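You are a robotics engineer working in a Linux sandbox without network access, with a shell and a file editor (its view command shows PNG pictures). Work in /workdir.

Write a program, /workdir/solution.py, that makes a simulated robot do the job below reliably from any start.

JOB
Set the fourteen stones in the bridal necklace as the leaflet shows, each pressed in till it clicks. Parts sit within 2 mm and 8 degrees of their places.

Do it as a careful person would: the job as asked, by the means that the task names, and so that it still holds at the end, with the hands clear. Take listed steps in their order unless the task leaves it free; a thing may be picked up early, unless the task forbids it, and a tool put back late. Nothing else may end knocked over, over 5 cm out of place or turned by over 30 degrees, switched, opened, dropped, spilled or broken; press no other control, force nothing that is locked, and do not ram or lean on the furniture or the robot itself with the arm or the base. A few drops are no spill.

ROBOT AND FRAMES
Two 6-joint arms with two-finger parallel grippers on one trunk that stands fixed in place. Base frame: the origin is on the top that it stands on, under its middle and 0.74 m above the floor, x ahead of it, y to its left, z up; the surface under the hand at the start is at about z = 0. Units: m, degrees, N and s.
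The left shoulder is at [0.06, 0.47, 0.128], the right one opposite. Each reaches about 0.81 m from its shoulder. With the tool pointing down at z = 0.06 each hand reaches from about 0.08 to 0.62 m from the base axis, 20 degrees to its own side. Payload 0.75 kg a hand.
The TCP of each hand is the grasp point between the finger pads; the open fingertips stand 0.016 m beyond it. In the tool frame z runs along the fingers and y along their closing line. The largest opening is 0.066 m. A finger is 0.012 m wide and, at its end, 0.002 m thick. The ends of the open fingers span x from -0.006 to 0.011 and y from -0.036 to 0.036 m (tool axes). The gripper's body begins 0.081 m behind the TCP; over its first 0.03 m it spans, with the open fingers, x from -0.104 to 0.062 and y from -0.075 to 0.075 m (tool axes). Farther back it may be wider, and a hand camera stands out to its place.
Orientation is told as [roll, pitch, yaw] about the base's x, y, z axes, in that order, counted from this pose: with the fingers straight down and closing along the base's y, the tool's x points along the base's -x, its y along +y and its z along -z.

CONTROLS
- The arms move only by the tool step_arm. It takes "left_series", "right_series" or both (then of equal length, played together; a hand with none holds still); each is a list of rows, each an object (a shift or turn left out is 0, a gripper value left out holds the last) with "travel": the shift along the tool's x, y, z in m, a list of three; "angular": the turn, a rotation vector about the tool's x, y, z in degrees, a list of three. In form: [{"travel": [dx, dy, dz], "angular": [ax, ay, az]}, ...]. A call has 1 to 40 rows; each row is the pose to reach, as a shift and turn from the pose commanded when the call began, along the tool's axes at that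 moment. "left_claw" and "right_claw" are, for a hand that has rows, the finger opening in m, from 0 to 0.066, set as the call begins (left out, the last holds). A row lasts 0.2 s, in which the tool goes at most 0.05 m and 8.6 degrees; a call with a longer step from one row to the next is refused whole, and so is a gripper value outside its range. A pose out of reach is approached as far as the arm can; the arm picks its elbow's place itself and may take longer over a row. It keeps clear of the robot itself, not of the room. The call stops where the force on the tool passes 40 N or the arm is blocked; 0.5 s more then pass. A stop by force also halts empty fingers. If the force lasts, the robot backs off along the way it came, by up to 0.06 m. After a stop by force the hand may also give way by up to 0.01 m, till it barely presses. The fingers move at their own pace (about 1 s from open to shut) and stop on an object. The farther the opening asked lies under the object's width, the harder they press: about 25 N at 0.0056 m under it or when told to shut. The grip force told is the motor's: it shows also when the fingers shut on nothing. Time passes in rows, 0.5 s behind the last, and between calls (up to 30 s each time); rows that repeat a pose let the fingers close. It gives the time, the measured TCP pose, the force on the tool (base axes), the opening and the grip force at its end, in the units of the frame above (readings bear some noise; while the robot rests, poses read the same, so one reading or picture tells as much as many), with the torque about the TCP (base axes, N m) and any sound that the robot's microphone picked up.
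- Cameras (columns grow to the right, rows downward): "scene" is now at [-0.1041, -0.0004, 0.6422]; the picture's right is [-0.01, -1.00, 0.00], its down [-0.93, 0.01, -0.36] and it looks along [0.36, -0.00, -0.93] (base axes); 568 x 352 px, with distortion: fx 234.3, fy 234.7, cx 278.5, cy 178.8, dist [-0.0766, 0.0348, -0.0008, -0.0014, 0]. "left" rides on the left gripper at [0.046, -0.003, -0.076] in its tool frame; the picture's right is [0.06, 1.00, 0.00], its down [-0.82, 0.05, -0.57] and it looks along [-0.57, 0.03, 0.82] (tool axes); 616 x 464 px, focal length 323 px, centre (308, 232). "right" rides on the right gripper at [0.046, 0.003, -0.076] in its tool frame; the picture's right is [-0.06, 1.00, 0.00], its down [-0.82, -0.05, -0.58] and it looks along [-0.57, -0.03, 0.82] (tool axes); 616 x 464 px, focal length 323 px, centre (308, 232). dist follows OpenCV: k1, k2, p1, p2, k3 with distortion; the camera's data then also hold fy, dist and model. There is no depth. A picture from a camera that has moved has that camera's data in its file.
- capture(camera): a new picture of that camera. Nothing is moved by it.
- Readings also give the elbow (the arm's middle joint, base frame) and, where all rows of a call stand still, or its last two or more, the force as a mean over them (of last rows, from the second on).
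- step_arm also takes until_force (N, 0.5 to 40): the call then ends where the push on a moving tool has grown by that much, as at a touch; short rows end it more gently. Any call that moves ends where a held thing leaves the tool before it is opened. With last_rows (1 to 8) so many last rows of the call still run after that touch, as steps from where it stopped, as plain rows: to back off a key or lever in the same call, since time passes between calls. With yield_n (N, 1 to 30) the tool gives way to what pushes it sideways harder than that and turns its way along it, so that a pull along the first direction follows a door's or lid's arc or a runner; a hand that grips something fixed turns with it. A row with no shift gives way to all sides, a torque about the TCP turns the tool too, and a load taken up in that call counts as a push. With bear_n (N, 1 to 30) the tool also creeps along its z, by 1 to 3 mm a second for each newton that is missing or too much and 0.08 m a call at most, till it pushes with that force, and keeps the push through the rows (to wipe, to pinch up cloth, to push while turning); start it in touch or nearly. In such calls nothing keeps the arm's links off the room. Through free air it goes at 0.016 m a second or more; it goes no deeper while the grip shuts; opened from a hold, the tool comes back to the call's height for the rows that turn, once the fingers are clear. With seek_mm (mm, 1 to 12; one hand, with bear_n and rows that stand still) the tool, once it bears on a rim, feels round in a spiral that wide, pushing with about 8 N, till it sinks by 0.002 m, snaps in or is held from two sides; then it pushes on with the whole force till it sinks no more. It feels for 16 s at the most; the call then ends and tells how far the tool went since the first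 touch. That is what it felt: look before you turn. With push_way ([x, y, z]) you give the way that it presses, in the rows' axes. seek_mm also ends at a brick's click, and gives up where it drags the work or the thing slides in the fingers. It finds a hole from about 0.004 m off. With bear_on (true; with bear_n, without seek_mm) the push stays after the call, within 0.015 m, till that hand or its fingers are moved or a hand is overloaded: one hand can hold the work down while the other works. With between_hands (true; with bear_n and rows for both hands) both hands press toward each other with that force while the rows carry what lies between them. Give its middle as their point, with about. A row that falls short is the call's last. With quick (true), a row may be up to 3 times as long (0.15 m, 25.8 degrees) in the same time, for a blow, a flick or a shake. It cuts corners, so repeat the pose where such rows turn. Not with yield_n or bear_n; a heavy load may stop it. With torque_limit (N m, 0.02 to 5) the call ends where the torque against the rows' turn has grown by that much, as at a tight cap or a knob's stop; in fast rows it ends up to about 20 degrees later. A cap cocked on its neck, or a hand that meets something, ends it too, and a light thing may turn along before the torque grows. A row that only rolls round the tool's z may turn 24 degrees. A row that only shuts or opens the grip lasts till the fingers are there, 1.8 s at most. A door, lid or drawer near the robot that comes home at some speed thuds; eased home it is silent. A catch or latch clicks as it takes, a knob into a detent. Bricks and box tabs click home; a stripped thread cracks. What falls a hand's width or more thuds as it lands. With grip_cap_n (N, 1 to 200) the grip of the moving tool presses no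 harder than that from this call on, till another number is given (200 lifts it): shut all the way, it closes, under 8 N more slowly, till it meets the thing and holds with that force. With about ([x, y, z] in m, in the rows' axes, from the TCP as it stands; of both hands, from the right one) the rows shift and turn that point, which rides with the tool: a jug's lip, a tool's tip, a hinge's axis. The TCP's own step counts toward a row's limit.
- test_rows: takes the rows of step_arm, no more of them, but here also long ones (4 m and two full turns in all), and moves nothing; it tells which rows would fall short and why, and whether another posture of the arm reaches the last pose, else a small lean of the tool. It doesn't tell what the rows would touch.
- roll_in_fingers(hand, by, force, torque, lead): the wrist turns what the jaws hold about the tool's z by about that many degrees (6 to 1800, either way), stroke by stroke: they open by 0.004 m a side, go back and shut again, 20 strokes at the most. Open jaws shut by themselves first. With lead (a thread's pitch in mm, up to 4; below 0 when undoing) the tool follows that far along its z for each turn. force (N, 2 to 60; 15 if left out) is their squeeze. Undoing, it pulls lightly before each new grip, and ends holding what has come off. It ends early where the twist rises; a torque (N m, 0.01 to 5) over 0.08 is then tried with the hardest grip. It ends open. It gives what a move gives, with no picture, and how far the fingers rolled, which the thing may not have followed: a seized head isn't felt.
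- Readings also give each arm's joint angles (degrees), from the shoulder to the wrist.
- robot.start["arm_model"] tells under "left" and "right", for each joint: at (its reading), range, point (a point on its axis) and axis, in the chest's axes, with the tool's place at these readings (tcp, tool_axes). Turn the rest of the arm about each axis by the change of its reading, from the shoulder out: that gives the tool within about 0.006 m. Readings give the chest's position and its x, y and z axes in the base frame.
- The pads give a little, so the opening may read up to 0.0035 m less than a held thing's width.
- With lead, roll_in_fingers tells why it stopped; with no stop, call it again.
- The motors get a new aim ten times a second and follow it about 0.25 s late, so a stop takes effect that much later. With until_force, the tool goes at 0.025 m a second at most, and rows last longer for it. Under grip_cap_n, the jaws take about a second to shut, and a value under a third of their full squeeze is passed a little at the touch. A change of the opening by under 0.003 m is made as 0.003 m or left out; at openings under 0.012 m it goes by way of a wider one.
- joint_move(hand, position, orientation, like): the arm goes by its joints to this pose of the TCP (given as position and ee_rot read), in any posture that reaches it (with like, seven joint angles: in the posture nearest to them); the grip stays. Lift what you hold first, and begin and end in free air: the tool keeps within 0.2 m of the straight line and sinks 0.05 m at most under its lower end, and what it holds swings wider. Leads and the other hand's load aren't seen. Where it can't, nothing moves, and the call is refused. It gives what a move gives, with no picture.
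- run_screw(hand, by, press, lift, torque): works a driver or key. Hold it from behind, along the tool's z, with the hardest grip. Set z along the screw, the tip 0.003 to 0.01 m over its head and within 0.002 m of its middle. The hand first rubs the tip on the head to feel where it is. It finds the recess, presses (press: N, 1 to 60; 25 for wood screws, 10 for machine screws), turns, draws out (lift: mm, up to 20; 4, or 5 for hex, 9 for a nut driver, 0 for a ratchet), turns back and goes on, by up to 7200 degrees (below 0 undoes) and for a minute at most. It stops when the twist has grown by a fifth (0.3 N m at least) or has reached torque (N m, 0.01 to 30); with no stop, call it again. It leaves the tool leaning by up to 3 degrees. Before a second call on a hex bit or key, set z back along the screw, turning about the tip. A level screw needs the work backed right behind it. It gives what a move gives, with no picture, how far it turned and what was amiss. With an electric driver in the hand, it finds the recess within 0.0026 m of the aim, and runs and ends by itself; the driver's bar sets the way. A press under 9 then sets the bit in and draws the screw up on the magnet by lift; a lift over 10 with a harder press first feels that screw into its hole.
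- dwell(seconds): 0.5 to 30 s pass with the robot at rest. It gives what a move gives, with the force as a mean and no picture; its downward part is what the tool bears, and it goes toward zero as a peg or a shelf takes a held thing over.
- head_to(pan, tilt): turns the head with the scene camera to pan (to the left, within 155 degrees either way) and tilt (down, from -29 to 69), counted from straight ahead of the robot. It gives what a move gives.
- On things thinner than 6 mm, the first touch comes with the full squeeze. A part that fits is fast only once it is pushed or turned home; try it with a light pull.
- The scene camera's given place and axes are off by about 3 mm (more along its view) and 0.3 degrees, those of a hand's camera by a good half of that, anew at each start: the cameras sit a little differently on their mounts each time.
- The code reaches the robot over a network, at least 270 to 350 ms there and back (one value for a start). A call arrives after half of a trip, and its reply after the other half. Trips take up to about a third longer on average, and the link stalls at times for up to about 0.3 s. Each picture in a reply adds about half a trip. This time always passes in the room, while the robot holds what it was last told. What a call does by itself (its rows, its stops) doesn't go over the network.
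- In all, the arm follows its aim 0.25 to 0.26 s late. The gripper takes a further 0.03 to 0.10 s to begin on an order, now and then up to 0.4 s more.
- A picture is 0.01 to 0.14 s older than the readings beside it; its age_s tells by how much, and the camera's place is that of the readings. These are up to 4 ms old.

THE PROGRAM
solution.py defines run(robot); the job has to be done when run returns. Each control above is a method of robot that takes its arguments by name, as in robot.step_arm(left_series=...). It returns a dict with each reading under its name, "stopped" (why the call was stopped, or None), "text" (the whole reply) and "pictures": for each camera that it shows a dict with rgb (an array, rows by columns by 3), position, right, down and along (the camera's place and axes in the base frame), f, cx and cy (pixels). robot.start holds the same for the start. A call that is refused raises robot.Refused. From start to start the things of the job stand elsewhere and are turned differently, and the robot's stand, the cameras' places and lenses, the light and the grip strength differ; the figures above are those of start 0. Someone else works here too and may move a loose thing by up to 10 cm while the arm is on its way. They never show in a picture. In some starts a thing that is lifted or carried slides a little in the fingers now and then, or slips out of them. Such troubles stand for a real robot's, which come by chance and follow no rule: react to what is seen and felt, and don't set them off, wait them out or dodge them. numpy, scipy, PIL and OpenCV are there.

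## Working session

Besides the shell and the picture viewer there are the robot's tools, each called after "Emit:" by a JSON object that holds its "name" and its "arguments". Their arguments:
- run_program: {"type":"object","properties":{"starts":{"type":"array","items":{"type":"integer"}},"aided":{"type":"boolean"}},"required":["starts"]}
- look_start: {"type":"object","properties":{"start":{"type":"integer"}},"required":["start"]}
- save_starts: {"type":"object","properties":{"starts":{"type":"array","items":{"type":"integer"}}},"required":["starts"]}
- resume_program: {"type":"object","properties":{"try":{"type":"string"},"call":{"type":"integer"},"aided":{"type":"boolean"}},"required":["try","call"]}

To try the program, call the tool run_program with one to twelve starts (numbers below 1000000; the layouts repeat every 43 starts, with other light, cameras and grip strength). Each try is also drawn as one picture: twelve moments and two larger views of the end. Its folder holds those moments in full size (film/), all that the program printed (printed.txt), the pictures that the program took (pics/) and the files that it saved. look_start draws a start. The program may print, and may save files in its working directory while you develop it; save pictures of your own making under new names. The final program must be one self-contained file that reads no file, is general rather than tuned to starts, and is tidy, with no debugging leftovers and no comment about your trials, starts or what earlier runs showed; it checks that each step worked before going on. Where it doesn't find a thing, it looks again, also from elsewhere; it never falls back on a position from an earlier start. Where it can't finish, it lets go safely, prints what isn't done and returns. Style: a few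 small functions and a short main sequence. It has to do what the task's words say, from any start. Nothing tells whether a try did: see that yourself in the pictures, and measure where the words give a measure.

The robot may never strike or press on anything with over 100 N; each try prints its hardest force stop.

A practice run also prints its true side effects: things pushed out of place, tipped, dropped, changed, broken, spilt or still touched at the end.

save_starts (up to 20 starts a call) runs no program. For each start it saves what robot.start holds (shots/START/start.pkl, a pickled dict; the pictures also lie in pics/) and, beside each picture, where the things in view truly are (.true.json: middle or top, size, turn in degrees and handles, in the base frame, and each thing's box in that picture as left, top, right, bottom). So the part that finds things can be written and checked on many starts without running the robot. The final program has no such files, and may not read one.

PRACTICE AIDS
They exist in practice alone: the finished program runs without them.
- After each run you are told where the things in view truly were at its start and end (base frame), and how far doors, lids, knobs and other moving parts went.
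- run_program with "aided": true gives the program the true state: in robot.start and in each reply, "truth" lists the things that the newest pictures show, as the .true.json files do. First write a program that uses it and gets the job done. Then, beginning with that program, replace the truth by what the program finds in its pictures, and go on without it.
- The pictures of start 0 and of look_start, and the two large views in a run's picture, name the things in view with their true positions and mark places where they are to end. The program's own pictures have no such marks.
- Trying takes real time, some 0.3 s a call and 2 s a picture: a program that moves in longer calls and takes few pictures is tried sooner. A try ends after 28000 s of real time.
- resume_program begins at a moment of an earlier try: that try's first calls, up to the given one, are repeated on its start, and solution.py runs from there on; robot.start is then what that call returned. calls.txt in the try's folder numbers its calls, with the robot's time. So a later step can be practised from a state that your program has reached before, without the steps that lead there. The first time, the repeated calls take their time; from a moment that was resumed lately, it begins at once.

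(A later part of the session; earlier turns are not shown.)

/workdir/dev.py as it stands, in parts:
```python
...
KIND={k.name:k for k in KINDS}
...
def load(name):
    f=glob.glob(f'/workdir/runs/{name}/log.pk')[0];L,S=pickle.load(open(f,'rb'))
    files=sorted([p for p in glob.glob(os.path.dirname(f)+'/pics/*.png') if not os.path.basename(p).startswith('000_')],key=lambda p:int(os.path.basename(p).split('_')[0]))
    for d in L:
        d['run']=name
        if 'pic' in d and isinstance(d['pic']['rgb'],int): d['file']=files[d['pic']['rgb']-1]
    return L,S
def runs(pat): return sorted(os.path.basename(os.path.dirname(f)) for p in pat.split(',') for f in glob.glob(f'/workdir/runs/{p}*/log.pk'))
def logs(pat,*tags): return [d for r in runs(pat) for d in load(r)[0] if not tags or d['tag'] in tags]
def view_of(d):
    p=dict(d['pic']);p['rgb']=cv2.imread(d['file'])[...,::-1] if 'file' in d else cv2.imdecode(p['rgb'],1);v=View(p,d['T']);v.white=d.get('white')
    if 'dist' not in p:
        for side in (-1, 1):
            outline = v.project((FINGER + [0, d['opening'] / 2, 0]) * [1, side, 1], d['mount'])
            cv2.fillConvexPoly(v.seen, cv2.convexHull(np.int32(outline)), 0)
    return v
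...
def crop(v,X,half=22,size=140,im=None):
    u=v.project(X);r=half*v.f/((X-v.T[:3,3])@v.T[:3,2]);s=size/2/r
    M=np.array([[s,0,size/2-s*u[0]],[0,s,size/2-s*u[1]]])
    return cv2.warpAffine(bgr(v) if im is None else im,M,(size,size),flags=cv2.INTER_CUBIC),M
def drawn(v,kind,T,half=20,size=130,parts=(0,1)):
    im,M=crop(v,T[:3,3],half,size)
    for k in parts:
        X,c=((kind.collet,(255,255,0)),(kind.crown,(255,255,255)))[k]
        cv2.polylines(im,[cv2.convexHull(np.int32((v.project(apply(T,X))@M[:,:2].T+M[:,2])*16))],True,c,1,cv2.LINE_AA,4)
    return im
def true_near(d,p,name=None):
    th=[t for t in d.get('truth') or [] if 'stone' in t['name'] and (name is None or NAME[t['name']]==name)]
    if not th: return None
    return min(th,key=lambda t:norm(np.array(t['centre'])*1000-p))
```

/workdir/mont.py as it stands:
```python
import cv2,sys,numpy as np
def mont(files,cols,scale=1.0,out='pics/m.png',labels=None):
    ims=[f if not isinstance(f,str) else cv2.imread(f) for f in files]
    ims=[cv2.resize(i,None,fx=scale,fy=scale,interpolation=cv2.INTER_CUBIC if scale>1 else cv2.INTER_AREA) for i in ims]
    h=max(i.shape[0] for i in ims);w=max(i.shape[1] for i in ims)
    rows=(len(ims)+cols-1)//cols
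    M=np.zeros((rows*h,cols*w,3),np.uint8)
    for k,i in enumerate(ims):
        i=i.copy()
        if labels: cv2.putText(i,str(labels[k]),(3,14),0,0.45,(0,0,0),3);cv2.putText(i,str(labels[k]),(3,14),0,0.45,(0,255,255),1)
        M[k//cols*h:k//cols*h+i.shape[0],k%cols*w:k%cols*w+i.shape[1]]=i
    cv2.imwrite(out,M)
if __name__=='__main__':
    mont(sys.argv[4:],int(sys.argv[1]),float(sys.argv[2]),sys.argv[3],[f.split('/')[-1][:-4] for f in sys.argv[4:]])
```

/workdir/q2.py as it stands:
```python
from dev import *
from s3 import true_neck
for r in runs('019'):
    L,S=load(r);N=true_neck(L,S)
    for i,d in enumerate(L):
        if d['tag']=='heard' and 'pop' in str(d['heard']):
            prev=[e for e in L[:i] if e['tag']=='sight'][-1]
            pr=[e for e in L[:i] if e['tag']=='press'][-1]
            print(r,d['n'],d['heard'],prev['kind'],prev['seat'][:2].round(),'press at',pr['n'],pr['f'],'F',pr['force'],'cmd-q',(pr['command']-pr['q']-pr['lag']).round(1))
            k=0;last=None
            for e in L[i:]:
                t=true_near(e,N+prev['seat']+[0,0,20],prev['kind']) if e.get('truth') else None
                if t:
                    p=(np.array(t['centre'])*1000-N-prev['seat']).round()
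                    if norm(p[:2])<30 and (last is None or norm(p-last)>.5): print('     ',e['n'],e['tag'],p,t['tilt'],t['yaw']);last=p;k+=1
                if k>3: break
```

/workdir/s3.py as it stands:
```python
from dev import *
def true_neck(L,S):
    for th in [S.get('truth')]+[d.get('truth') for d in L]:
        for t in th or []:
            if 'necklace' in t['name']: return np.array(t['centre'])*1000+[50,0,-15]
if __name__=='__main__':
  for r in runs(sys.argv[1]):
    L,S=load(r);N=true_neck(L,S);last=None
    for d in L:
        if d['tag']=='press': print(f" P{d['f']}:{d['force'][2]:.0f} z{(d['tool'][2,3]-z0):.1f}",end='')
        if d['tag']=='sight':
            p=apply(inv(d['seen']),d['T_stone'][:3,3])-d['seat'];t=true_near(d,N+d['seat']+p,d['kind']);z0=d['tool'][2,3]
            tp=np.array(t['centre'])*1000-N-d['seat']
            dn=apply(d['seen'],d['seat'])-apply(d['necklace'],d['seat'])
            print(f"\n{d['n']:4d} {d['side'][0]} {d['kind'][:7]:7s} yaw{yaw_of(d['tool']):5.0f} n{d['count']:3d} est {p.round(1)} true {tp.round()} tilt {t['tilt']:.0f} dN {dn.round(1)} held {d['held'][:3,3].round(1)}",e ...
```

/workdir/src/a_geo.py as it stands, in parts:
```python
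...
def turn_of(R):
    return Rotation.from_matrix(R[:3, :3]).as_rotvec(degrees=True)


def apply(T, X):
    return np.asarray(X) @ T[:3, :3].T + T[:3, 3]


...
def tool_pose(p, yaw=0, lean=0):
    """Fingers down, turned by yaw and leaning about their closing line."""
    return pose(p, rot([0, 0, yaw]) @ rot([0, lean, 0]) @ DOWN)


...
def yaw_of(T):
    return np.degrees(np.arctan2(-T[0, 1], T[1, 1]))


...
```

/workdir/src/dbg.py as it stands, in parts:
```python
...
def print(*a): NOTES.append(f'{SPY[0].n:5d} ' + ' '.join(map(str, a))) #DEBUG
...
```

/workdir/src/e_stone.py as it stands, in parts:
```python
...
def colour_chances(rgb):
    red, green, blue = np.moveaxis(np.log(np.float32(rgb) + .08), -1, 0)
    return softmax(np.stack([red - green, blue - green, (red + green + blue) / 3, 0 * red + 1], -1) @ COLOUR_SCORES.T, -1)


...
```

```bash
cd /workdir && sed -i "s/pr=\[e for e in L\[:i\] if e\['tag'\]=='press'\]\[-1\]/pr=([dict(n=0,f=0,force=0,command=np.zeros(6),q=0,lag=0)]+[e for e in L[:i] if e['tag']=='press'])[-1]/" q2.py && python q2.py | tail -n +11; python - <<'E'
import pickle
from dev import *
L=load('019_start2')[0]
for d in L:
    if 77<=d['n']<=96:
        s=f"{d['n']} {d['tag']} "
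        if d['tag']=='heard': print(s,d['heard']);continue
        if 'tool' in d: s+=f"tool {d['tool'][:3,3].round(1)} open {d['opening']:.1f} F {d['force']} "
        if d.get('truth'):
            t=true_near(d,d['tool'][:3,3]);s+=str({k:t[k] for k in t if k in('centre','yaw','tilt')})
        print(s)
E
```

```text
019_start2 88 pop green square [-73.   0.] press at 0 0 F 0 cmd-q [0. 0. 0. 0. 0. 0.]
      89 sight [ 1. -1. 21.] 0 -180.0
      97 search [ 1. -1. 22.] 0 179.0
      128 sight [ 0.  0. 22.] 0 179.0
019_start2 94 pop green square [-73.   0.] press at 90 10 F [0.3, 2.6, 12.1] cmd-q [ 0.   1.1  0.6 -0.1  0.2  0. ]
      97 search [ 1. -1. 22.] 0 179.0
      128 sight [ 0.  0. 22.] 0 179.0
019_start21 113 pop green square [-73.   0.] press at 110 13 F [0.4, 1.0, 14.7] cmd-q [-0.   1.5  0.6  0.1  0.6  0. ]
      118 search [ 1. -1. 22.] 0 1.0
      148 sight [ 0. -1. 22.] 0 0.0
      212 sight [ 0.  1. 22.] 0 0.0
      403 tap [ 1.  1. 22.] 0 1.0
019_start32 215 pop blue square [-45.  58.] press at 212 20 F [2.6, -5.0, 22.2] cmd-q [ 0.   2.4  1.1 -0.2  0.6  0. ]
      218 search [ 1.  1. 22.] 0 1.0
      243 sight [ 1.  1. 20.] 0 0.0
      245 sight [ 1.  0. 20.] 0 0.0
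      250 sight [ 1.  1. 20.] 0 0.0
019_start37 223 pop green square [-73.   0.] press at 149 10 F [-0.5, 0.6, 14.1] cmd-q [ 0.   0.9  0.6 -0.2  0.1  0.5]
      224 sight [ 1. -1. 21.] 0 90.0
      228 sight [ 1.  0. 21.] 0 90.0
      232 sight [ 1. -1. 21.] 0 90.0
      264 sight [ 0. -1. 21.] 1 90.0
019_start5 367 pop pearl [-66. -32.] press at 363 10 F [0.5, 3.5, 14.7] cmd-q [-0.   1.   0.5  0.   0.3 -0. ]
      370 search [ 1. -1. 22.] 0 -164.0
      396 sight [ 2.  0. 22.] 0 -157.0
      483 sight [ 1.  0. 22.] 0 -157.0
      581 inspect [-0.  0. 22.] 0 -109.0
019_start5 554 pop pearl [-66.  32.] press at 486 10 F [-1.1, 1.1, 14.4] cmd-q [-0.   1.   0.8 -0.  -0.2  0.2]
      581 inspect [ 1. -0. 20.] 0 14.0
      651 inspect [-0. -1. 20.] 0 15.0
      979 hover [-0. -0. 20.] 0 15.0
019_start5 986 pop pearl [-66.  32.] press at 486 10 F [-1.1, 1.1, 14.4] cmd-q [-0.   1.   0.8 -0.  -0.2  0.2]
82 sight tool [306.8 -30.6  56. ] open 13.3 F [0.2, 0.7, 1.7] {'centre': [0.303, -0.032, 0.04], 'yaw': -180.0, 'tilt': 1}
85 heard  snap
87 sight tool [304.3 -30.2  36.1] open 13.3 F [-0.5, -0.9, 16.4] {'centre': [0.301, -0.031, 0.02], 'yaw': -180.0, 'tilt': 0}
88 heard  pop
89 sight tool [304.6 -29.5  37.4] open 13.3 F [-1.2, -2.3, 8.9] {'centre': [0.301, -0.031, 0.021], 'yaw': -180.0, 'tilt': 0}
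90 heard  snap
90 press tool [304.5 -29.7  36.5] open 13.3 F [0.3, 2.6, 12.1] 
94 heard  pop
```

```bash
cd /workdir && cat > q3.py <<'E'
from dev import *
from s3 import true_neck
# per insert: last sight before hard presses, outcome
for r in runs(sys.argv[1]):
    L,S=load(r);N=true_neck(L,S)
    nyaw=[t['yaw'] for th in [S.get('truth')]+[d.get('truth') for d in L] for t in th or [] if 'necklace' in t['name']][0]
    print(r,'neck yaw',nyaw)
    i=0
    while i<len(L):
        d=L[i]
        if d['tag']=='press' and d['f']==13:
            s=[e for e in L[:i] if e['tag']=='sight'][-1]
            t=true_near(s,N+s['seat']+[0,0,24],s['kind'])
            sh=[e for e in L[:i] if e['tag']=='shut'][-1]
            ps=[];snap=False
            j=i
            while j<len(L) and L[j]['tag'] in('press','heard'):
                if L[j]['tag']=='press': ps.append(L[j])
                j+=1
            snap=any(e['tag']=='heard' and 'snap' in str(e['heard']) for e in L[i-1:j])
            sym=360//len(KIND[s['kind']].turns)
            dy=(t['yaw']-nyaw+sym/2)%sym-sym/2
            ey=(yaw_of(inv(s['seen'])@s['T_stone'])+sym/2)%sym-sym/2
            if len(sys.argv)<3 or not snap or len(ps)>2: print(f" {d['n']:4d} {d['side'][0]} {s['kind'][:7]:7s} {s['seat'][:2].round()} tyaw {yaw_of(d['tool']):4.0f} dyaw {dy if sym>15 else 0:3.0f} est {ey if sym>15 else 0:3.0f} tilt {t['tilt']} held {s['held'][:3,3].round(1)} {'OK ' if snap else 'NO '}",' '.join(f"{p['force'][2]:.0f}/{p['tool'][2,3]-s['tool'][2,3]:.1f}" for p in ps),'Fxy',ps[-1]['force'][:2])
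            i=j
        else: i+=1
E
python q3.py 019 x
```

```text
019_start0 neck yaw -90.0
  405 r pearl   [-15. -71.] tyaw -139 dyaw   0 est   0 tilt 2 held [ 4.9  0.2 15. ] NO  16/-2.5 23/-2.5 30/-2.5 36/-2.5 Fxy [1.6, 2.1]
  545 r pink ro [-83. -67.] tyaw   -8 dyaw   0 est   0 tilt 2 held [ 3.3  0.3 12.4] NO  17/-3.1 25/-3.1 32/-3.1 38/-3.1 Fxy [2.4, 5.3]
019_start1 neck yaw -90.0
  270 r blue sq [-45. -58.] tyaw   90 dyaw   0 est   1 tilt 0 held [ 3.6 -0.1 10.4] NO  15/-2.2 23/-2.3 33/-2.4 38/-2.5 Fxy [0.7, 4.5]
  513 l pearl   [-66.  32.] tyaw    3 dyaw   0 est   0 tilt 0 held [ 3.9  0.3 13.1] NO  18/-1.0 26/-1.1 28/-1.1 34/-1.2 Fxy [1.0, -4.1]
  995 l pearl   [-66.  32.] tyaw  -98 dyaw   0 est   0 tilt 3 held [ 2.6  0.2 16.4] NO  14/-10.4 19/-13.5 30/-13.6 34/-13.7 Fxy [0.8, -2.7]
 1041 l pearl   [-66.  32.] tyaw -147 dyaw   0 est   0 tilt 3 held [ 2.1  0.2 16.1] NO  12/-9.1 20/-12.1 32/-12.3 38/-12.4 Fxy [-0.1, -2.5]
019_start14 neck yaw -90.0
  288 r blue sq [-45. -58.] tyaw    1 dyaw   0 est   2 tilt 0 held [ 1.9 -0.3 16.8] NO  16/-2.1 24/-2.3 32/-2.4 39/-2.4 Fxy [-0.3, 3.8]
  348 r blue sq [-45. -58.] tyaw    1 dyaw   0 est   2 tilt 1 held [ 3.8 -0.  11.9] NO  16/-1.7 23/-1.8 31/-1.9 38/-2.0 Fxy [1.0, 5.4]
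  392 r blue sq [-45. -58.] tyaw -179 dyaw   0 est  -2 tilt 0 held [ 1.6  0.1 16.8] NO  14/-1.9 20/-2.0 32/-2.1 36/-2.2 Fxy [0.7, 3.7]
  467 r pink ro [-83. -67.] tyaw   71 dyaw   0 est   0 tilt 0 held [ 1.7 -0.3 15.3] NO  16/-3.5 22/-3.6 29/-3.6 36/-3.7 Fxy [0.6, 3.2]
  923 r pearl   [-66. -32.] tyaw  -63 dyaw   0 est   0 tilt 2 held [ 3.4 -0.3 12.5] NO  16/-2.3 24/-2.3 33/-2.4 39/-2.4 Fxy [1.2, 5.7]
 1240 r pink ro [-83. -67.] tyaw   26 dyaw   0 est   0 tilt 0 held [ 1.2 -0.2 15.8] NO  15/-1.8 23/-1.8 30/-1.8 35/-1.9 Fxy [2.0, 5.6]
 1284 r pink ro [-83. -67.] tyaw -169 dyaw   0 est   0 tilt 0 held [ 3.1 -0.2 15.7] NO  14/-2.0 21/-2.1 30/-2.1 34/-2.2 Fxy [1.6, 3.3]
019_start2 neck yaw -90.0
019_start21 neck yaw -90.0
019_start32 neck yaw -90.0
019_start37 neck yaw -90.0
 1108 r red ova [-104.  -24.] tyaw -180 dyaw   1 est  -0 tilt 0 held [ 2.2  0.  15.6] NO  15/-3.9 22/-4.0 34/-3.9 35/-4.0 Fxy [-1.5, 1.9]
 1184 l red ova [-45.  97.] tyaw    6 dyaw   2 est  -3 tilt 1 held [ 3.2  0.  15.8] NO  14/-3.5 25/-3.9 30/-3.9 37/-3.9 Fxy [0.8, -2.7]
 1229 r red ova [-104.   24.] tyaw -179 dyaw   1 est   2 tilt 0 held [ 2.7 -0.1 14.5] NO  16/-3.8 24/-3.8 32/-3.8 36/-3.8 Fxy [-0.8, -0.2]
 1273 r red ova [-104.   24.] tyaw    4 dyaw   1 est   0 tilt 1 held [ 3.3  0.1 14.2] NO  14/-3.6 25/-3.6 32/-3.5 38/-3.6 Fxy [-0.4, 3.7]
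 1314 r red ova [-104.   24.] tyaw    3 dyaw   2 est   1 tilt 1 held [ 3.6  0.  14.2] NO  15/-3.8 23/-3.7 33/-3.7 39/-3.7 Fxy [0.9, 4.8]
 1357 r red ova [-104.   24.] tyaw -179 dyaw   3 est   1 tilt 0 held [ 1.3  0.  14.9] NO  17/-3.6 24/-3.6 33/-3.6 37/-3.6 Fxy [-0.5, 2.3]
 1402 r red ova [-104.   24.] tyaw    3 dyaw   0 est  -2 tilt 1 held [ 2.8  0.1 14.9] NO  14/-3.1 21/-3.1 33/-3.1 36/-3.1 Fxy [1.0, 3.9]
 1466 r red ova [-104.   24.] tyaw    4 dyaw   1 est  -0 tilt 1 held [ 1.9  0.1 14.6] NO  14/-4.0 26/-4.0 34/-4.0 36/-4.0 Fxy [-0.3, 2.9]
 1603 r red ova [-104.   24.] tyaw  178 dyaw   5 est   8 tilt 0 held [ 3.6 -0.1 15.2] NO  13/-4.0 20/-4.1 30/-4.1 35/-4.1 Fxy [0.6, 2.8]
 1725 r red ova [-45.  97.] tyaw    4 dyaw   2 est  -0 tilt 1 held [ 2.7  0.1 14.2] NO  15/-3.9 22/-3.9 32/-3.9 40/-4.0 Fxy [2.3, 5.2]
 1773 r red ova [-45.  97.] tyaw    6 dyaw   4 est   2 tilt 3 held [ 4.5 -0.1 12.4] NO  19/-2.3 23/-2.2 32/-2.3 36/-2.3 Fxy [-0.7, 2.1]
 1822 r red ova [-45.  97.] tyaw -180 dyaw   1 est  -0 tilt 1 held [ 3.5 -0.1 12.2] NO  16/-4.1 22/-4.1 32/-4.1 38/-4.1 Fxy [0.0, 3.4]
019_start5 neck yaw -90.0
  442 l pearl   [-66.  32.] tyaw    5 dyaw   0 est   0 tilt 10 held [ 4.7  0.1 12.8] NO  17/-2.4 21/-3.4 29/-3.4 37/-3.5 Fxy [1.4, -1.4]
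 1070 r pearl   [-66. -32.] tyaw   25 dyaw   0 est   0 tilt 0 held [-1.6 -0.6 23.4] NO  16/-0.4 19/-1.4 Fxy [1.0, 3.1]
 1146 r pearl   [-66. -32.] tyaw  150 dyaw   0 est   0 tilt 0 held [ 1.9 -0.5 23. ] NO  16/-1.8 18/-3.7 26/-6.0 36/-7.3 Fxy [2.7, 3.6]
 1335 r pearl   [-66. -32.] tyaw   78 dyaw   0 est   0 tilt 0 held [-0.5 -0.8 21.9] NO  16/-0.5 21/-1.8 28/-2.8 36/-3.0 Fxy [1.2, 3.6]
```

```bash
cd /workdir && cp solution.py old/sol_019.py && cat > solution.py <<'E'
import numpy as np
def run(robot):
    s='right'
    def show(tag,r): print(tag,np.array(r[s+'_position'])*1000,r[s+'_ee_rot'],r[s+'_ft_force'],r[s+'_opening'],r.get('heard'),r.get('stopped'))
    show('start',robot.start)
    robot.capture(camera=s)
    r=robot.step_arm(right_series=[dict(travel=[0,0,0])],right_claw=.0223);show('open',r)
    c=robot.capture(camera=s);print([ (t['centre'],t['yaw']) for t in c['truth'] if 'green sq' in t['name']])
    for i in range(6):
        r=robot.step_arm(right_series=[dict(travel=[0,0,-.003])]);show('up',r)
        c=robot.capture(camera=s);print([ (t['centre'],t['yaw']) for t in c['truth'] if 'green sq' in t['name']])
E
python - <<'E'
from dev import *
L,S=load('019_start21')
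from collections import Counter
print(Counter(t['name'] for t in S['truth']))
E
```

```text
Counter({'white pearl stone': 4, 'red oval stone': 4, 'blue square stone': 2, 'pink round stone': 2, 'green square stone': 1, 'green pear stone': 1, 'bridal necklace': 1, 'leaflet': 1})
```

Emit:
{"name": "resume_program", "arguments": {"try": "019_start21", "call": 111, "aided": true}}

```text
start 21: the program ran to its end; ended at 172 s after 15 calls; force stops 0; side effects: nk stone0 is still touched; picture: runs/020_start21/film.png
truly, at the start (base frame, m): green square stone middle [0.145, -0.281, 0.007], turned 180.0 degrees; blue square stone middle [0.352, 0.175, 0.006], turned 86.0 degrees; blue square stone middle [0.279, 0.239, 0.012], turned 46.0 degrees; white pearl stone middle [0.099, -0.29, 0.006], turned 105.0 degrees; white pearl stone middle [0.17, -0.398, 0.006], turned -62.0 degrees; white pearl stone middle [0.05, 0.149, 0.006], turned 169.0 degrees; white pearl stone middle [0.144, 0.135, 0.006], turned -101.0 degrees; pink round stone middle [0.248, -0.223, 0.012], turned -9.0 degrees; pink round stone middle [0.482, -0.279, 0.006], turned 133.0 degrees; red oval stone middle [0.331, -0.172, 0.01], turned 73.0 degrees; red oval stone middle [0.085, -0.018, 0.006], turned -134.0 degrees; red oval stone middle [0.401, -0.243, 0.006], turned -26.0 degrees; red oval stone middle [0.33, 0.24, 0.011], turned 84.0 degrees; green pear stone middle [0.048, -0.112, 0.006], turned 110.0 degrees; bridal necklace middle [0.273, 0.02, 0.015], turned -90.0 degrees; leaflet middle [0.536, 0.015, 0.133], turned -92.0 degrees
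truly, at the end (base frame, m): green square stone middle [0.251, 0.019, 0.02], turned -1.0 degrees; blue square stone middle [0.352, 0.175, 0.006], turned 86.0 degrees; blue square stone middle [0.279, 0.239, 0.012], turned 46.0 degrees; white pearl stone middle [0.099, -0.29, 0.006], turned 105.0 degrees; white pearl stone middle [0.17, -0.398, 0.006], turned -62.0 degrees; white pearl stone middle [0.05, 0.149, 0.006], turned 169.0 degrees; white pearl stone middle [0.144, 0.135, 0.006], turned -101.0 degrees; pink round stone middle [0.248, -0.223, 0.012], turned -9.0 degrees; pink round stone middle [0.482, -0.279, 0.006], turned 133.0 degrees; red oval stone middle [0.331, -0.172, 0.01], turned 73.0 degrees; red oval stone middle [0.085, -0.018, 0.006], turned -134.0 degrees; red oval stone middle [0.401, -0.243, 0.006], turned -26.0 degrees; red oval stone middle [0.33, 0.24, 0.011], turned 84.0 degrees; green pear stone middle [0.048, -0.112, 0.006], turned 110.0 degrees; bridal necklace middle [0.274, 0.019, 0.015], turned -90.0 degrees; bead mat middle [0.243, 0.275, 0.003], turned -90.0 degrees
start [254.3  15.2  38.3] [1.1, 2.5, -2.3] [0.1, 0.7, 7.4] 0.0133 None None
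open [253.8  13.9  35.5] [0.6, 2.6, -2.3] [0.0, -0.7, 1.4] 0.0223 None None
[([0.25, 0.019, 0.02], -1.0)]
up [253.7  13.1  35.6] [0.3, 2.7, -2.3] [-1.7, -0.8, -0.9] 0.0225 None None
[([0.251, 0.019, 0.02], -1.0)]
up [253.7  13.1  35.4] [0.3, 2.7, -2.3] [0.8, 1.1, 0.2] 0.0225 None None
[([0.251, 0.019, 0.02], -1.0)]
up [253.5  12.8  35.6] [0.2, 2.8, -2.3] [-0.7, 1.0, -1.8] 0.0231 None None
[([0.251, 0.019, 0.02], -1.0)]
up [252.   12.7  36.5] [0.1, 2.9, -2.2] [-0.3, 2.7, -2.2] 0.0232 None None
[([0.251, 0.019, 0.02], -1.0)]
up [251.2  10.9  37.2] [-0.5, 3.1, -2.2] [-0.6, 0.7, -1.3] 0.0227 None None
[([0.251, 0.019, 0.02], -1.0)]
up [251.4  10.8  38.1] [-0.6, 3.1, -2.1] [-1.1, 1.7, -3.2] 0.023 None None
[([0.251, 0.019, 0.02], -1.0)]
```

```bash
cd /workdir && cat > q4.py <<'E'
from dev import *
PAL=np.uint8([[150,220,150],[60,20,20],[0,180,230],[0,0,220],[255,80,0],[0,120,0],[220,120,255],[255,255,255]])
def cls(v,X,size=130,half=20):
    c=PAL[colour_chances(v.rgb/v.white).argmax(2)]
    return crop(v,X,half,size,c)[0]
if __name__=='__main__':
    ims=[]
    for r,ns in (('019_start1',(571,572,573,672,698,696,704,735,860,861,862)),('019_start0',(391,392,393))):
        for d in load(r)[0]:
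            if 'pic' in d and any(abs(d['n']-n)<=1 for n in ns) and d['tag'] in('sight','tap','hover'):
                v=view_of(d)
                k,T=(KIND[d['kind']],d['T_stone']) if d['tag']=='sight' else (KIND[d['stone']['kind']],d['stone']['T'])
                a=drawn(v,k,T);cv2.putText(a,f"{d['n']}{d['tag'][0]}",(2,12),0,.45,(0,0,255),1)
                ims.append(np.vstack([a,cls(v,T[:3,3])]));print(d['n'],d['tag'],v.white)
    cv2.imwrite('pics/m.png',np.hstack(ims[:11]))
E
python q4.py
```

```text
571 sight [160.5 177.5 156.5]
672 sight [159.  175.  154.5]
696 tap [158. 173. 153.]
704 sight [158. 173. 153.]
735 sight [159.  175.  154.5]
861 tap [159.  175.  154.5]
391 tap [186. 208. 188.]
```

View /workdir/pics/m.png

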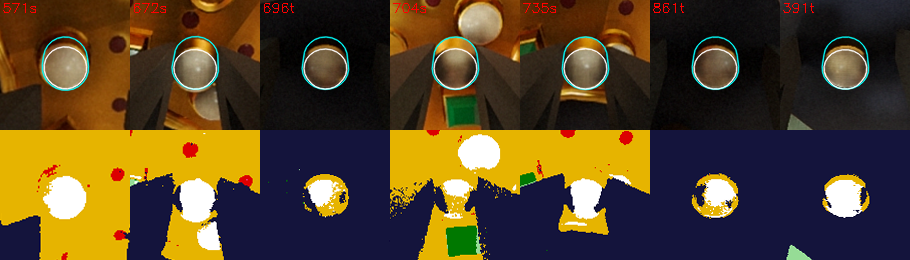

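```bash
cd /workdir && cat > q5.py <<'E'
from dev import *
from s3 import true_neck
for r in runs(sys.argv[1]):
    L,S=load(r);c=np.array([d['count'] for d in L if d['tag']=='sight'])
    print(r,len(c),np.percentile(c,[0,5,25,50,75]))
L,S=load('019_start1');N=true_neck(L,S)
for d in L:
    if d['tag']=='sight' and 560<d['n']<1000:
        p=apply(inv(d['seen']),d['T_stone'][:3,3])-d['seat'];t=true_near(d,N+d['seat']+p,d['kind']);tp=np.array(t['centre'])*1000-N-d['seat']
        dn=apply(d['seen'],d['seat'])-apply(d['necklace'],d['seat'])
        print(f"{d['n']:4d} {d['side'][0]} {d['kind'][:7]:7s} yaw{yaw_of(d['tool']):5.0f} n{d['count']:3d} est {p.round(1)} true {tp.round()} dN {dn.round(1)} {turn_of(d['seen']@inv(d['necklace'])).round(1)}")
E
python q5.py 019; cat s2.py
```

```text
019_start0 43 [24.  41.  48.5 69.  85.5]
019_start1 98 [ 3.   9.7 19.  38.5 93. ]
019_start14 87 [ 16.   47.6  67.5  79.  103. ]
019_start2 9 [ 71.   78.6 125.  148.  167. ]
019_start21 8 [ 92.  101.1 119.5 154.5 172. ]
019_start32 13 [ 76.   76.6  81.   87.  131. ]
019_start37 104 [ 25.    40.15  76.    93.   127.  ]
019_start5 168 [ 39.    65.35  75.    93.   114.  ]
 563 l pearl   yaw   46 n 39 est [-0.4 -1.1 23.9] true [ 1. -0. 21.] dN [-0.2  1.4 -0.6] [-0.3  0.1 -0.2]
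 565 l pearl   yaw   47 n 38 est [-0.4 -0.5 24.1] true [ 1.  1. 21.] dN [ 0.3  1.6 -0.4] [-0.3  0.1 -0.3]
 571 l pearl   yaw   47 n 19 est [ 4.6  6.6 20.1] true [ 4.  5. 24.] dN [ 0.5  0.4 -1. ] [-0.4  0.2 -0. ]
 595 l pearl   yaw  150 n 28 est [ 5.  -2.  41.7] true [ 4. -1. 44.] dN [-2.7  0.9  0.4] [-1.5 -0.7 -0.6]
 598 l pearl   yaw  149 n 18 est [-4.4 -4.3 24.2] true [-2. -5. 35.] dN [-2.2  0.9  0.7] [-1.3 -0.8 -0.6]
 600 l pearl   yaw  149 n 19 est [ 0.2 -0.2 24.2] true [ 4.  5. 24.] dN [-2.2  0.7  0.6] [-1.3 -0.7 -0.6]
 604 l pearl   yaw  150 n 24 est [ 2.4 -0.2 24.2] true [ 4.  5. 24.] dN [-2.5  1.   0.6] [-1.3 -0.7 -0.7]
 606 l pearl   yaw  149 n 21 est [ 0.9  0.4 24.1] true [ 4.  5. 24.] dN [-2.4  0.7  0.5] [-1.4 -0.7 -0.7]
 610 l pearl   yaw  150 n 22 est [ 0.9 -0.5 24.2] true [ 4.  5. 24.] dN [-2.1  0.7  0.6] [-1.4 -0.7 -0.6]
 612 l pearl   yaw  149 n 19 est [-0.8 -1.4 24. ] true [ 4.  5. 24.] dN [-2.1  0.8  0.5] [-1.4 -0.6 -0.7]
 614 l pearl   yaw  149 n 19 est [ 0.9 -0.  24. ] true [ 4.  5. 24.] dN [-2.1  0.7  0.6] [-1.4 -0.6 -0.7]
 618 l pearl   yaw  149 n 18 est [ 0.  -0.5 23.9] true [ 4.  5. 24.] dN [-2.1  0.7  0.5] [-1.4 -0.7 -0.7]
 622 l pearl   yaw  149 n 19 est [ 1.1  0.5 24.1] true [ 4.  5. 24.] dN [-2.3  0.5  0.7] [-1.3 -0.6 -0.6]
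 624 l pearl   yaw  149 n 19 est [-1.2 -1.3 24. ] true [ 4.  5. 24.] dN [-2.1  0.6  0.6] [-1.4 -0.6 -0.8]
 626 l pearl   yaw  149 n 22 est [ 0.2  0.2 24. ] true [ 5.  5. 24.] dN [-2.3  0.6  0.6] [-1.3 -0.6 -0.7]
 630 l pearl   yaw  149 n 19 est [ 1.2 -1.1 23.9] true [ 5.  5. 24.] dN [-2.2  0.8  0.7] [-1.3 -0.6 -0.7]
 632 l pearl   yaw  149 n 20 est [ 1.8 -0.7 23.8] true [ 5.  5. 24.] dN [-2.2  0.8  0.6] [-1.2 -0.6 -0.8]
 669 l pearl   yaw   -1 n 46 est [-1.9 -1.6 41.4] true [-0.  1. 40.] dN [1.6 1.4 1.4] [-1.7 -0.3 -0.4]
 672 l pearl   yaw   -1 n  8 est [-4.7 -1.6 24.3] true [-3. -0. 27.] dN [1.4 1.1 0.8] [-1.7 -0.2 -0.5]
 704 l pearl   yaw -107 n 14 est [-2.4  2.6 40.7] true [-0. -0. 39.] dN [ 1.3 -2.6 -0. ] [-0.1  1.1  0.3]
 735 l pearl   yaw  -24 n 13 est [ 0.8 -1.1 41.6] true [ 1. -1. 41.] dN [-0.   0.3 -0.2] [-0.1  0.  -0.1]
 766 l pearl   yaw   82 n 23 est [-3.3  2.2 41.9] true [ 1. -2. 42.] dN [ 2.8 -5.4  3.3] [-0.5  0.6  0.2]
 770 l pearl   yaw   83 n 12 est [15.3  0.2 24.3] true [11.  8. 24.] dN [ 3.1 -4.9  3.9] [-0.5  0.7  0.3]
 802 l pearl   yaw   55 n 19 est [ 0.2  0.3 40.6] true [-0. -2. 41.] dN [-0.4 -1.6  1. ] [-0.4 -0.6  0.4]
 806 l pearl   yaw   55 n 14 est [-3.8  1.5 24.2] true [-2. -1. 24.] dN [ 0.4 -2.   0.6] [-0.4 -0.7  0.4]
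 838 l pearl   yaw   34 n  8 est [ 1.  -0.9 41.6] true [ 2. -1. 42.] dN [ 0.9  0.8 -1.6] [ 0.1 -0.4 -0.7]
 869 l pearl   yaw   64 n 19 est [-0.3  1.1 41.5] true [-0. -0. 41.] dN [-0.1 -0.6 -0.8] [ 0.  -0.2  0.8]
 872 l pearl   yaw   65 n 17 est [-3.   0.2 24.1] true [-2. -2. 24.] dN [ 0.4 -0.4 -1.1] [ 0.1 -0.1  1.1]
 874 l pearl   yaw   65 n 19 est [ 0.1 -0.9 24. ] true [ 1. -3. 24.] dN [ 0.5  0.1 -1.5] [ 0.1 -0.1  1.2]
 878 l pearl   yaw   65 n 17 est [-6.3  4.3 23.9] true [ 2. -2. 24.] dN [ 0.5  0.5 -1.5] [ 0.1 -0.   1. ]
 880 l pearl   yaw   65 n 14 est [-0.3  2.6 24. ] true [ 8. -4. 27.] dN [ 1.3  0.5 -1.2] [ 0.  -0.1  1. ]
 913 l pearl   yaw  -78 n 29 est [-0.2  2.1 40.2] true [ 2. -0. 40.] dN [ 1.5 -1.3  0.3] [0.6 0.6 1.2]
 916 l pearl   yaw  -76 n 31 est [-2.4 -2.6 24.1] true [-1. -4. 28.] dN [ 1.1 -2.6  0.4] [0.4 0.6 1.4]
 918 l pearl   yaw  -76 n 27 est [-1.6 -0.9 23.5] true [-0. -2. 27.] dN [ 1.1 -2.4  0.5] [0.3 0.6 1.5]
 920 l pearl   yaw  -77 n 23 est [-1.5 -0.6 23.4] true [ 1. -1. 27.] dN [ 1.4 -1.7  1.2] [0.4 0.6 1.6]
 922 l pearl   yaw  -76 n 38 est [-0.3 -1.4 23.9] true [ 3. -2. 28.] dN [ 2.8 -1.3  1.3] [0.4 0.6 1.8]
 924 l pearl   yaw  -76 n 28 est [-0.4 -1.  23.8] true [ 3. -0. 27.] dN [2.7 0.6 2. ] [0.5 0.4 2. ]
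 926 l pearl   yaw  -76 n  8 est [ 2.3 -0.1 23.1] true [ 5.  2. 27.] dN [2.3 1.5 1.7] [0.6 0.5 1.9]
 959 l pearl   yaw -131 n 12 est [-1.  -2.  41.1] true [ 1. -1. 40.] dN [ 0.5  0.4 -2.1] [-0.2  0.3 -0.7]
 990 l pearl   yaw  -99 n 17 est [ 1.5  0.2 41.5] true [ 1.  1. 41.] dN [-0.4 -0.2 -0.5] [-0.2 -0.5  0.2]
 993 l pearl   yaw  -99 n 18 est [ -8.  -10.7  24.2] true [-7. -3. 36.] dN [-0.6  2.5 -0.6] [ 0.  -0.4  0.4]
from dev import *
L=logs(sys.argv[1],'sight','cal');ims=[];lab=[]
want=[int(a) for a in sys.argv[2].split(',')]
for d in L:
    if d['n'] in want or -1 in want and d['tag']=='cal' and d['count']<60:
        v=view_of(d);im=bgr(v);T=inv(d['seen'])@v.T
        image = cv2.GaussianBlur(v.rgb, (0, 0), .6);image[v.seen == 0] = np.nan
        im[v.seen==0]//=2
        dots(im,v.project(necklace_edges(T[:3,3])[:,:3],T),(255,0,0))
        X,f,n=match_edges(v,image,T,2);dots(im,f,(0,255,0))
        ims.append(im[:340]);lab.append(f"{d['n']} {d['count']}")
mont(ims,2,1.15,labels=lab)
```

```bash
cd /workdir && python - <<'E'
from dev import *
from collections import Counter
print(Counter(str(d['heard']) for d in logs('017,018,019','heard')))
L=load('019_start1')[0]
for d in L:
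    if 545<=d['n']<=575:
        s=f"{d['n']} {d['tag']} "
        if d['tag']=='heard': print(s,d['heard']);continue
        if 'tool' in d: s+=f"tool {d['tool'][:3,3].round(1)} open {d['opening']:.1f} F {d['force']} "
        if d.get('truth'):
            t=true_near(d,d['tool'][:3,3]);s+=str({k:t[k] for k in t if k in('centre','yaw','tilt')})
        print(s)
E
python s2.py 019_start1 571,672,735,838
```

```text
Counter({'snap': 70, 'pop': 11})
549 sight tool [310.4   8.8  56.6] open 12.3 F [0.4, -0.7, 1.5] {'centre': [0.308, 0.001, 0.04], 'yaw': 68.0, 'tilt': 0}
553 sight tool [310.   10.9  37.2] open 12.6 F [-0.2, -0.1, 11.0] {'centre': [0.308, 0.003, 0.021], 'yaw': 66.0, 'tilt': 1}
555 sight tool [310.8  10.4  37.4] open 12.6 F [-0.8, -0.6, 9.3] {'centre': [0.309, 0.003, 0.021], 'yaw': 65.0, 'tilt': 1}
556 press tool [310.7  10.6  37.3] open 12.6 F [-1.0, -0.3, 12.3] 
559 sight tool [310.7  10.7  37.4] open 12.6 F [-0.4, -0.7, 7.2] {'centre': [0.309, 0.003, 0.021], 'yaw': 65.0, 'tilt': 1}
560 press tool [310.6  10.7  37.1] open 12.6 F [0.6, -1.6, 13.4] 
563 sight tool [309.8  10.3  37.2] open 12.6 F [-0.6, -0.2, 9.3] {'centre': [0.308, 0.002, 0.021], 'yaw': 65.0, 'tilt': 0}
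565 sight tool [310.4  11.1  37.4] open 12.6 F [-0.7, -0.6, 5.6] {'centre': [0.308, 0.003, 0.021], 'yaw': 65.0, 'tilt': 0}
566 heard  snap
566 press tool [310.   11.   36.1] open 12.6 F [0.4, -2.9, 12.6] 
571 sight tool [312.8  20.1  63.9] open 21.3 F [-0.3, 0.2, -1.2] {'centre': [0.311, 0.007, 0.024], 'yaw': 63.0, 'tilt': 2}
574 search tool [260.8   9.6 256.3] open 66.1 F [-1.2, 4.3, -3.0] {'centre': [0.302, -0.025, 0.025], 'yaw': -3.0, 'tilt': 2}
```

View /workdir/pics/m.png

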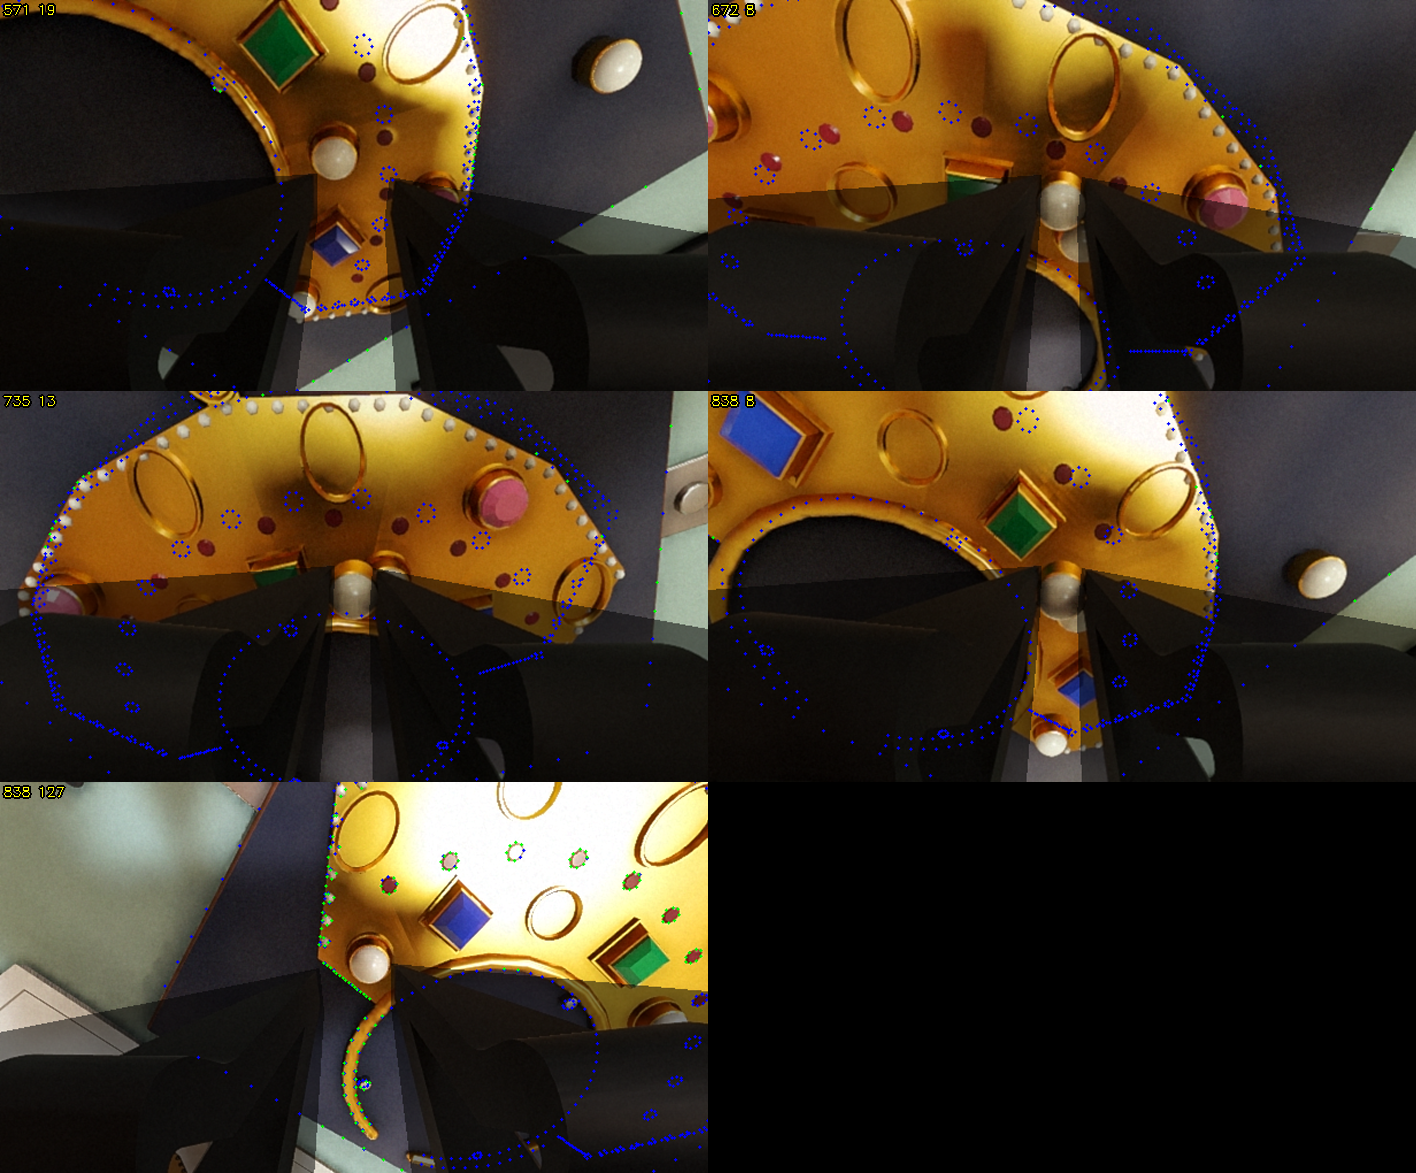

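```bash
cd /workdir && python - <<'E'
from dev import *
from collections import Counter
print(Counter(d['name'] for d in logs('017,018,019','heard')))
def desc(T):
    yaw=yaw_of(T);l=turn_of(inv(tool_pose([0,0,0],yaw))@T)
    return f"{T[:3,3].round()} yaw {yaw:.0f} lean {l[1]:.0f}"
for r,ns in (('019_start37',(685,748,794)),('019_start5',(611,758,786,948)),('019_start14',(1044,)),('019_start1',(1195,)),('019_start0',(560,))):
    L=load(r)[0]
    for n in ns:
        print(r,n, L[0]['room'][0][:2,3].round())
        for d in L:
            if n-9<=d['n']<=n+7:
                if 'tool' in d: print('   ',d['n'],d['tag'],d['side'][0],desc(d['tool']),d['q'].round(),d['stone']['T'][:3,3].round() if 'stone' in d else '')
                else: print('   ',d['n'],d['tag'],str(d.get('text'))[-200:])
E
```

```text
Counter({'step_arm': 81})
019_start37 685 [319. -76.]
    676 inspect l [195. 399.  73.] yaw 105 lean -29 [ 46. -11. 140. -15.  80. 154.] [197. 429.  11.]
    677 refused  10, 11, 12, 13, 14, 15, 16, 17, 18, 19, 20, 21, 22, 23, 24, 25, 26, 27 (row 1: the arm would meet the robot's body; short by 0.001 m and 4.0 degrees; another posture of the arm reaches the last pose)
    678 refused 1, 2, 3, 4, 5, 6, 7, 8, 9, 10, 11, 12, 13, 14, 15, 16, 17, 18, 19, 20, 21 (row 1: the arm would meet the robot's body; short by 0.0 m and 5.0 degrees; another posture of the arm reaches the last pose)
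    679 refused  the arm would meet the robot's body; short by 0.0 m and 5.0 degrees; no clear posture reaches the last pose from here; it does with the tool turned by [-11.0, 10.0, -2.0] degrees about the base axes)
    688 inspect l [203. 444.  80.] yaw -152 lean -16 [  -0.  -23.  144.    7.   75. -158.] [204. 446.  10.]
    689 refused 7, 8, 9, 10, 11, 12, 13, 14, 15, 16, 17, 18, 19, 20, 21, 22, 23, 24, 25 (row 5: the arm would meet the robot's body; short by 0.001 m and 3.0 degrees; another posture of the arm reaches the last pose)
    690 refused hort: row 25, 26, 27, 28, 29, 30, 31, 32, 33, 34, 35, 36, 37, 38, 39, 40 (row 25: the arm would meet the robot's body; short by 0.0 m and 9.0 degrees; another posture of the arm reaches the last pose)
019_start37 748 [319. -76.]
    742 hover l [209. 418.  45.] yaw 128 lean -30 [ 31.  -3. 138. -10.  75. 160.] [201. 430.  10.]
    746 tap l [207. 428.  19.] yaw 127 lean -30 [ 30.   0. 142. -12.  68. 162.] [194. 439.  12.]
    752 inspect l [203. 427.  77.] yaw 128 lean -16 [ 25. -22. 143.  -8.  74. 153.] [197. 433.   9.]
    753 refused  8, 9, 10, 11, 12, 13, 14, 15, 16, 17, 18, 19, 20, 21, 22, 23, 24, 25, 26 (row 2: the arm would meet the robot's body; short by 0.0 m and 3.0 degrees; another posture of the arm reaches the last pose)
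    754 refused ow 2, 3, 4, 5, 6, 7, 8, 9, 10, 11, 12, 13, 14, 15, 16, 17, 18, 19, 20, 21 (row 2: the arm would meet the robot's body; short by 0.0 m and 6.0 degrees; another posture of the arm reaches the last pose)
019_start37 794 [319. -76.]
    785 inspect l [210. 416.  69.] yaw 127 lean -31 [ 32.  -7. 136. -11.  81. 161.] [198. 431.  12.]
    790 hover l [217. 406.  41.] yaw 120 lean -45 [ 39.  10. 131. -15.  84. 164.] [199. 427.  13.]
    793 tap l [209. 421.  19.] yaw 120 lean -44 [ 37.  11. 135. -16.  78. 164.] [195. 446.  12.]
    800 inspect r [ 529. -462.   80.] yaw 1 lean -14 [ 1. 18. 96. -1. 52.  3.] [ 552. -467.   15.]
019_start5 611 [376. -27.]
    604 inspect l [327.  11. 105.] yaw -1 lean -1 [61. 40. 54. -3. 87. 59.] [295.  -7.  23.]
    609 inspect l [357.  12. 102.] yaw -166 lean -29 [  49.   62.   16.   26.  114. -109.] [327.  13.  27.]
    614 inspect l [305.   3.  97.] yaw -158 lean 1 [ 63.  38.  58.  -2.  84. -96.] [320.  12.  24.]
019_start5 758 [376. -27.]
    749 inspect l [245. 488.  80.] yaw 20 lean 1 [ -3. -24. 144.  -3.  62.  17.] [233. 484.   9.]
    752 inspect l [253. 457.  70.] yaw 111 lean -33 [ 28.  -5. 136. -24.  76. 147.] [244. 482.   8.]
    757 hover l [230. 488.  45.] yaw 32 lean -0 [ -3. -23. 151.  -4.  53.  29.] [233. 484.   9.]
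    762 inspect l [229. 486.  80.] yaw 32 lean 3 [ -6. -27. 146.   1.  64.  23.] [233. 484.   9.]
019_start5 786 [376. -27.]
    777 inspect l [231. 518.  81.] yaw -74 lean -32 [ -48.  -19.  146.   29.   71. -140.] [237. 497.   7.]
    780 inspect l [230. 484.  80.] yaw 32 lean 2 [ -3. -27. 145.  -1.  64.  27.] [233. 484.   9.]
    785 hover l [234. 457.  37.] yaw -64 lean 41 [ 29.   5. 137. -22.  75. -26.] [230. 487.   8.]
    792 inspect r [296. -82. 100.] yaw 1 lean -0 [59. 22. 84.  1. 72. 59.] [286. -60.  24.]
019_start5 948 [376. -27.]
    943 hover l [237. 468.  46.] yaw 116 lean -30 [ 23.  -5. 141. -22.  69. 149.] [245. 484.  12.]
    947 tap l [243. 476.  19.] yaw 116 lean -30 [ 21.  -0. 142. -24.  62. 150.] [245. 499.  14.]
019_start14 1044 [369. -30.]
    1036 hover r [298. -91.  57.] yaw -137 lean 29 [  61.   11.  115.  -19.   27. -145.] [318. -77.  23.]
    1041 tap r [319. -75.  30.] yaw -136 lean 32 [  59.   17.  113.  -23.   20. -142.] [324. -83.  23.]
019_start1 1195 [374. -24.]
    1188 inspect l [205.  54.  81.] yaw 0 lean -30 [ 84.  20.  97. -32.  63.  96.] [234.  38.  25.]
    1193 hover l [264.  60.  59.] yaw 43 lean 38 [49. 26. 95. 44. 64. 67.] [239.  37.  23.]
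    1199 inspect l [261.  77.  83.] yaw 42 lean 0 [ 63.  22.  88.   2.  70. 102.] [262.  78.  18.]
019_start0 560 [325.  24.]
    557 down r [327.  16.  33.] yaw -15 lean 0 [61. 48. 53.  2. 80. 73.] 
    562 search r [194. -48. 242.] yaw -0 lean 0 [ 72.  20.  61.   1. 103.  70.] 
```

```bash
cd /workdir && cat > q6.py <<'E'
from dev import *
ims=[];lab=[]
mode=sys.argv[2]
for d in logs(sys.argv[1],'inspect'):
    s=d['stone'];t=true_near(d,s['T'][:3,3]);real=t and norm(np.array(t['centre'])*1000-s['T'][:3,3])<12
    sure=s['quality']>.42 and s['crown_seen']>35
    if mode=='ghost' and not real and not s['on_gold'] and s['quality']>.2 or mode=='real' and real and not sure and not s['on_gold']:
        v=view_of(d);ims.append(drawn(v,KIND[s['kind']],s['T'],30,130,()));lab.append(f"{d['run'][9:]}:{d['n']} {s['quality']:.2f} {s['crown_seen']:.0f}"+(f" t{t['tilt']}" if real else ''))
print(len(ims));mont(ims[:50],10,1,labels=lab)
E
python q6.py 017,018,019 ghost; cp pics/m.png pics/m1.png; python q6.py 017,018,019 real
```

```text
42
43
```

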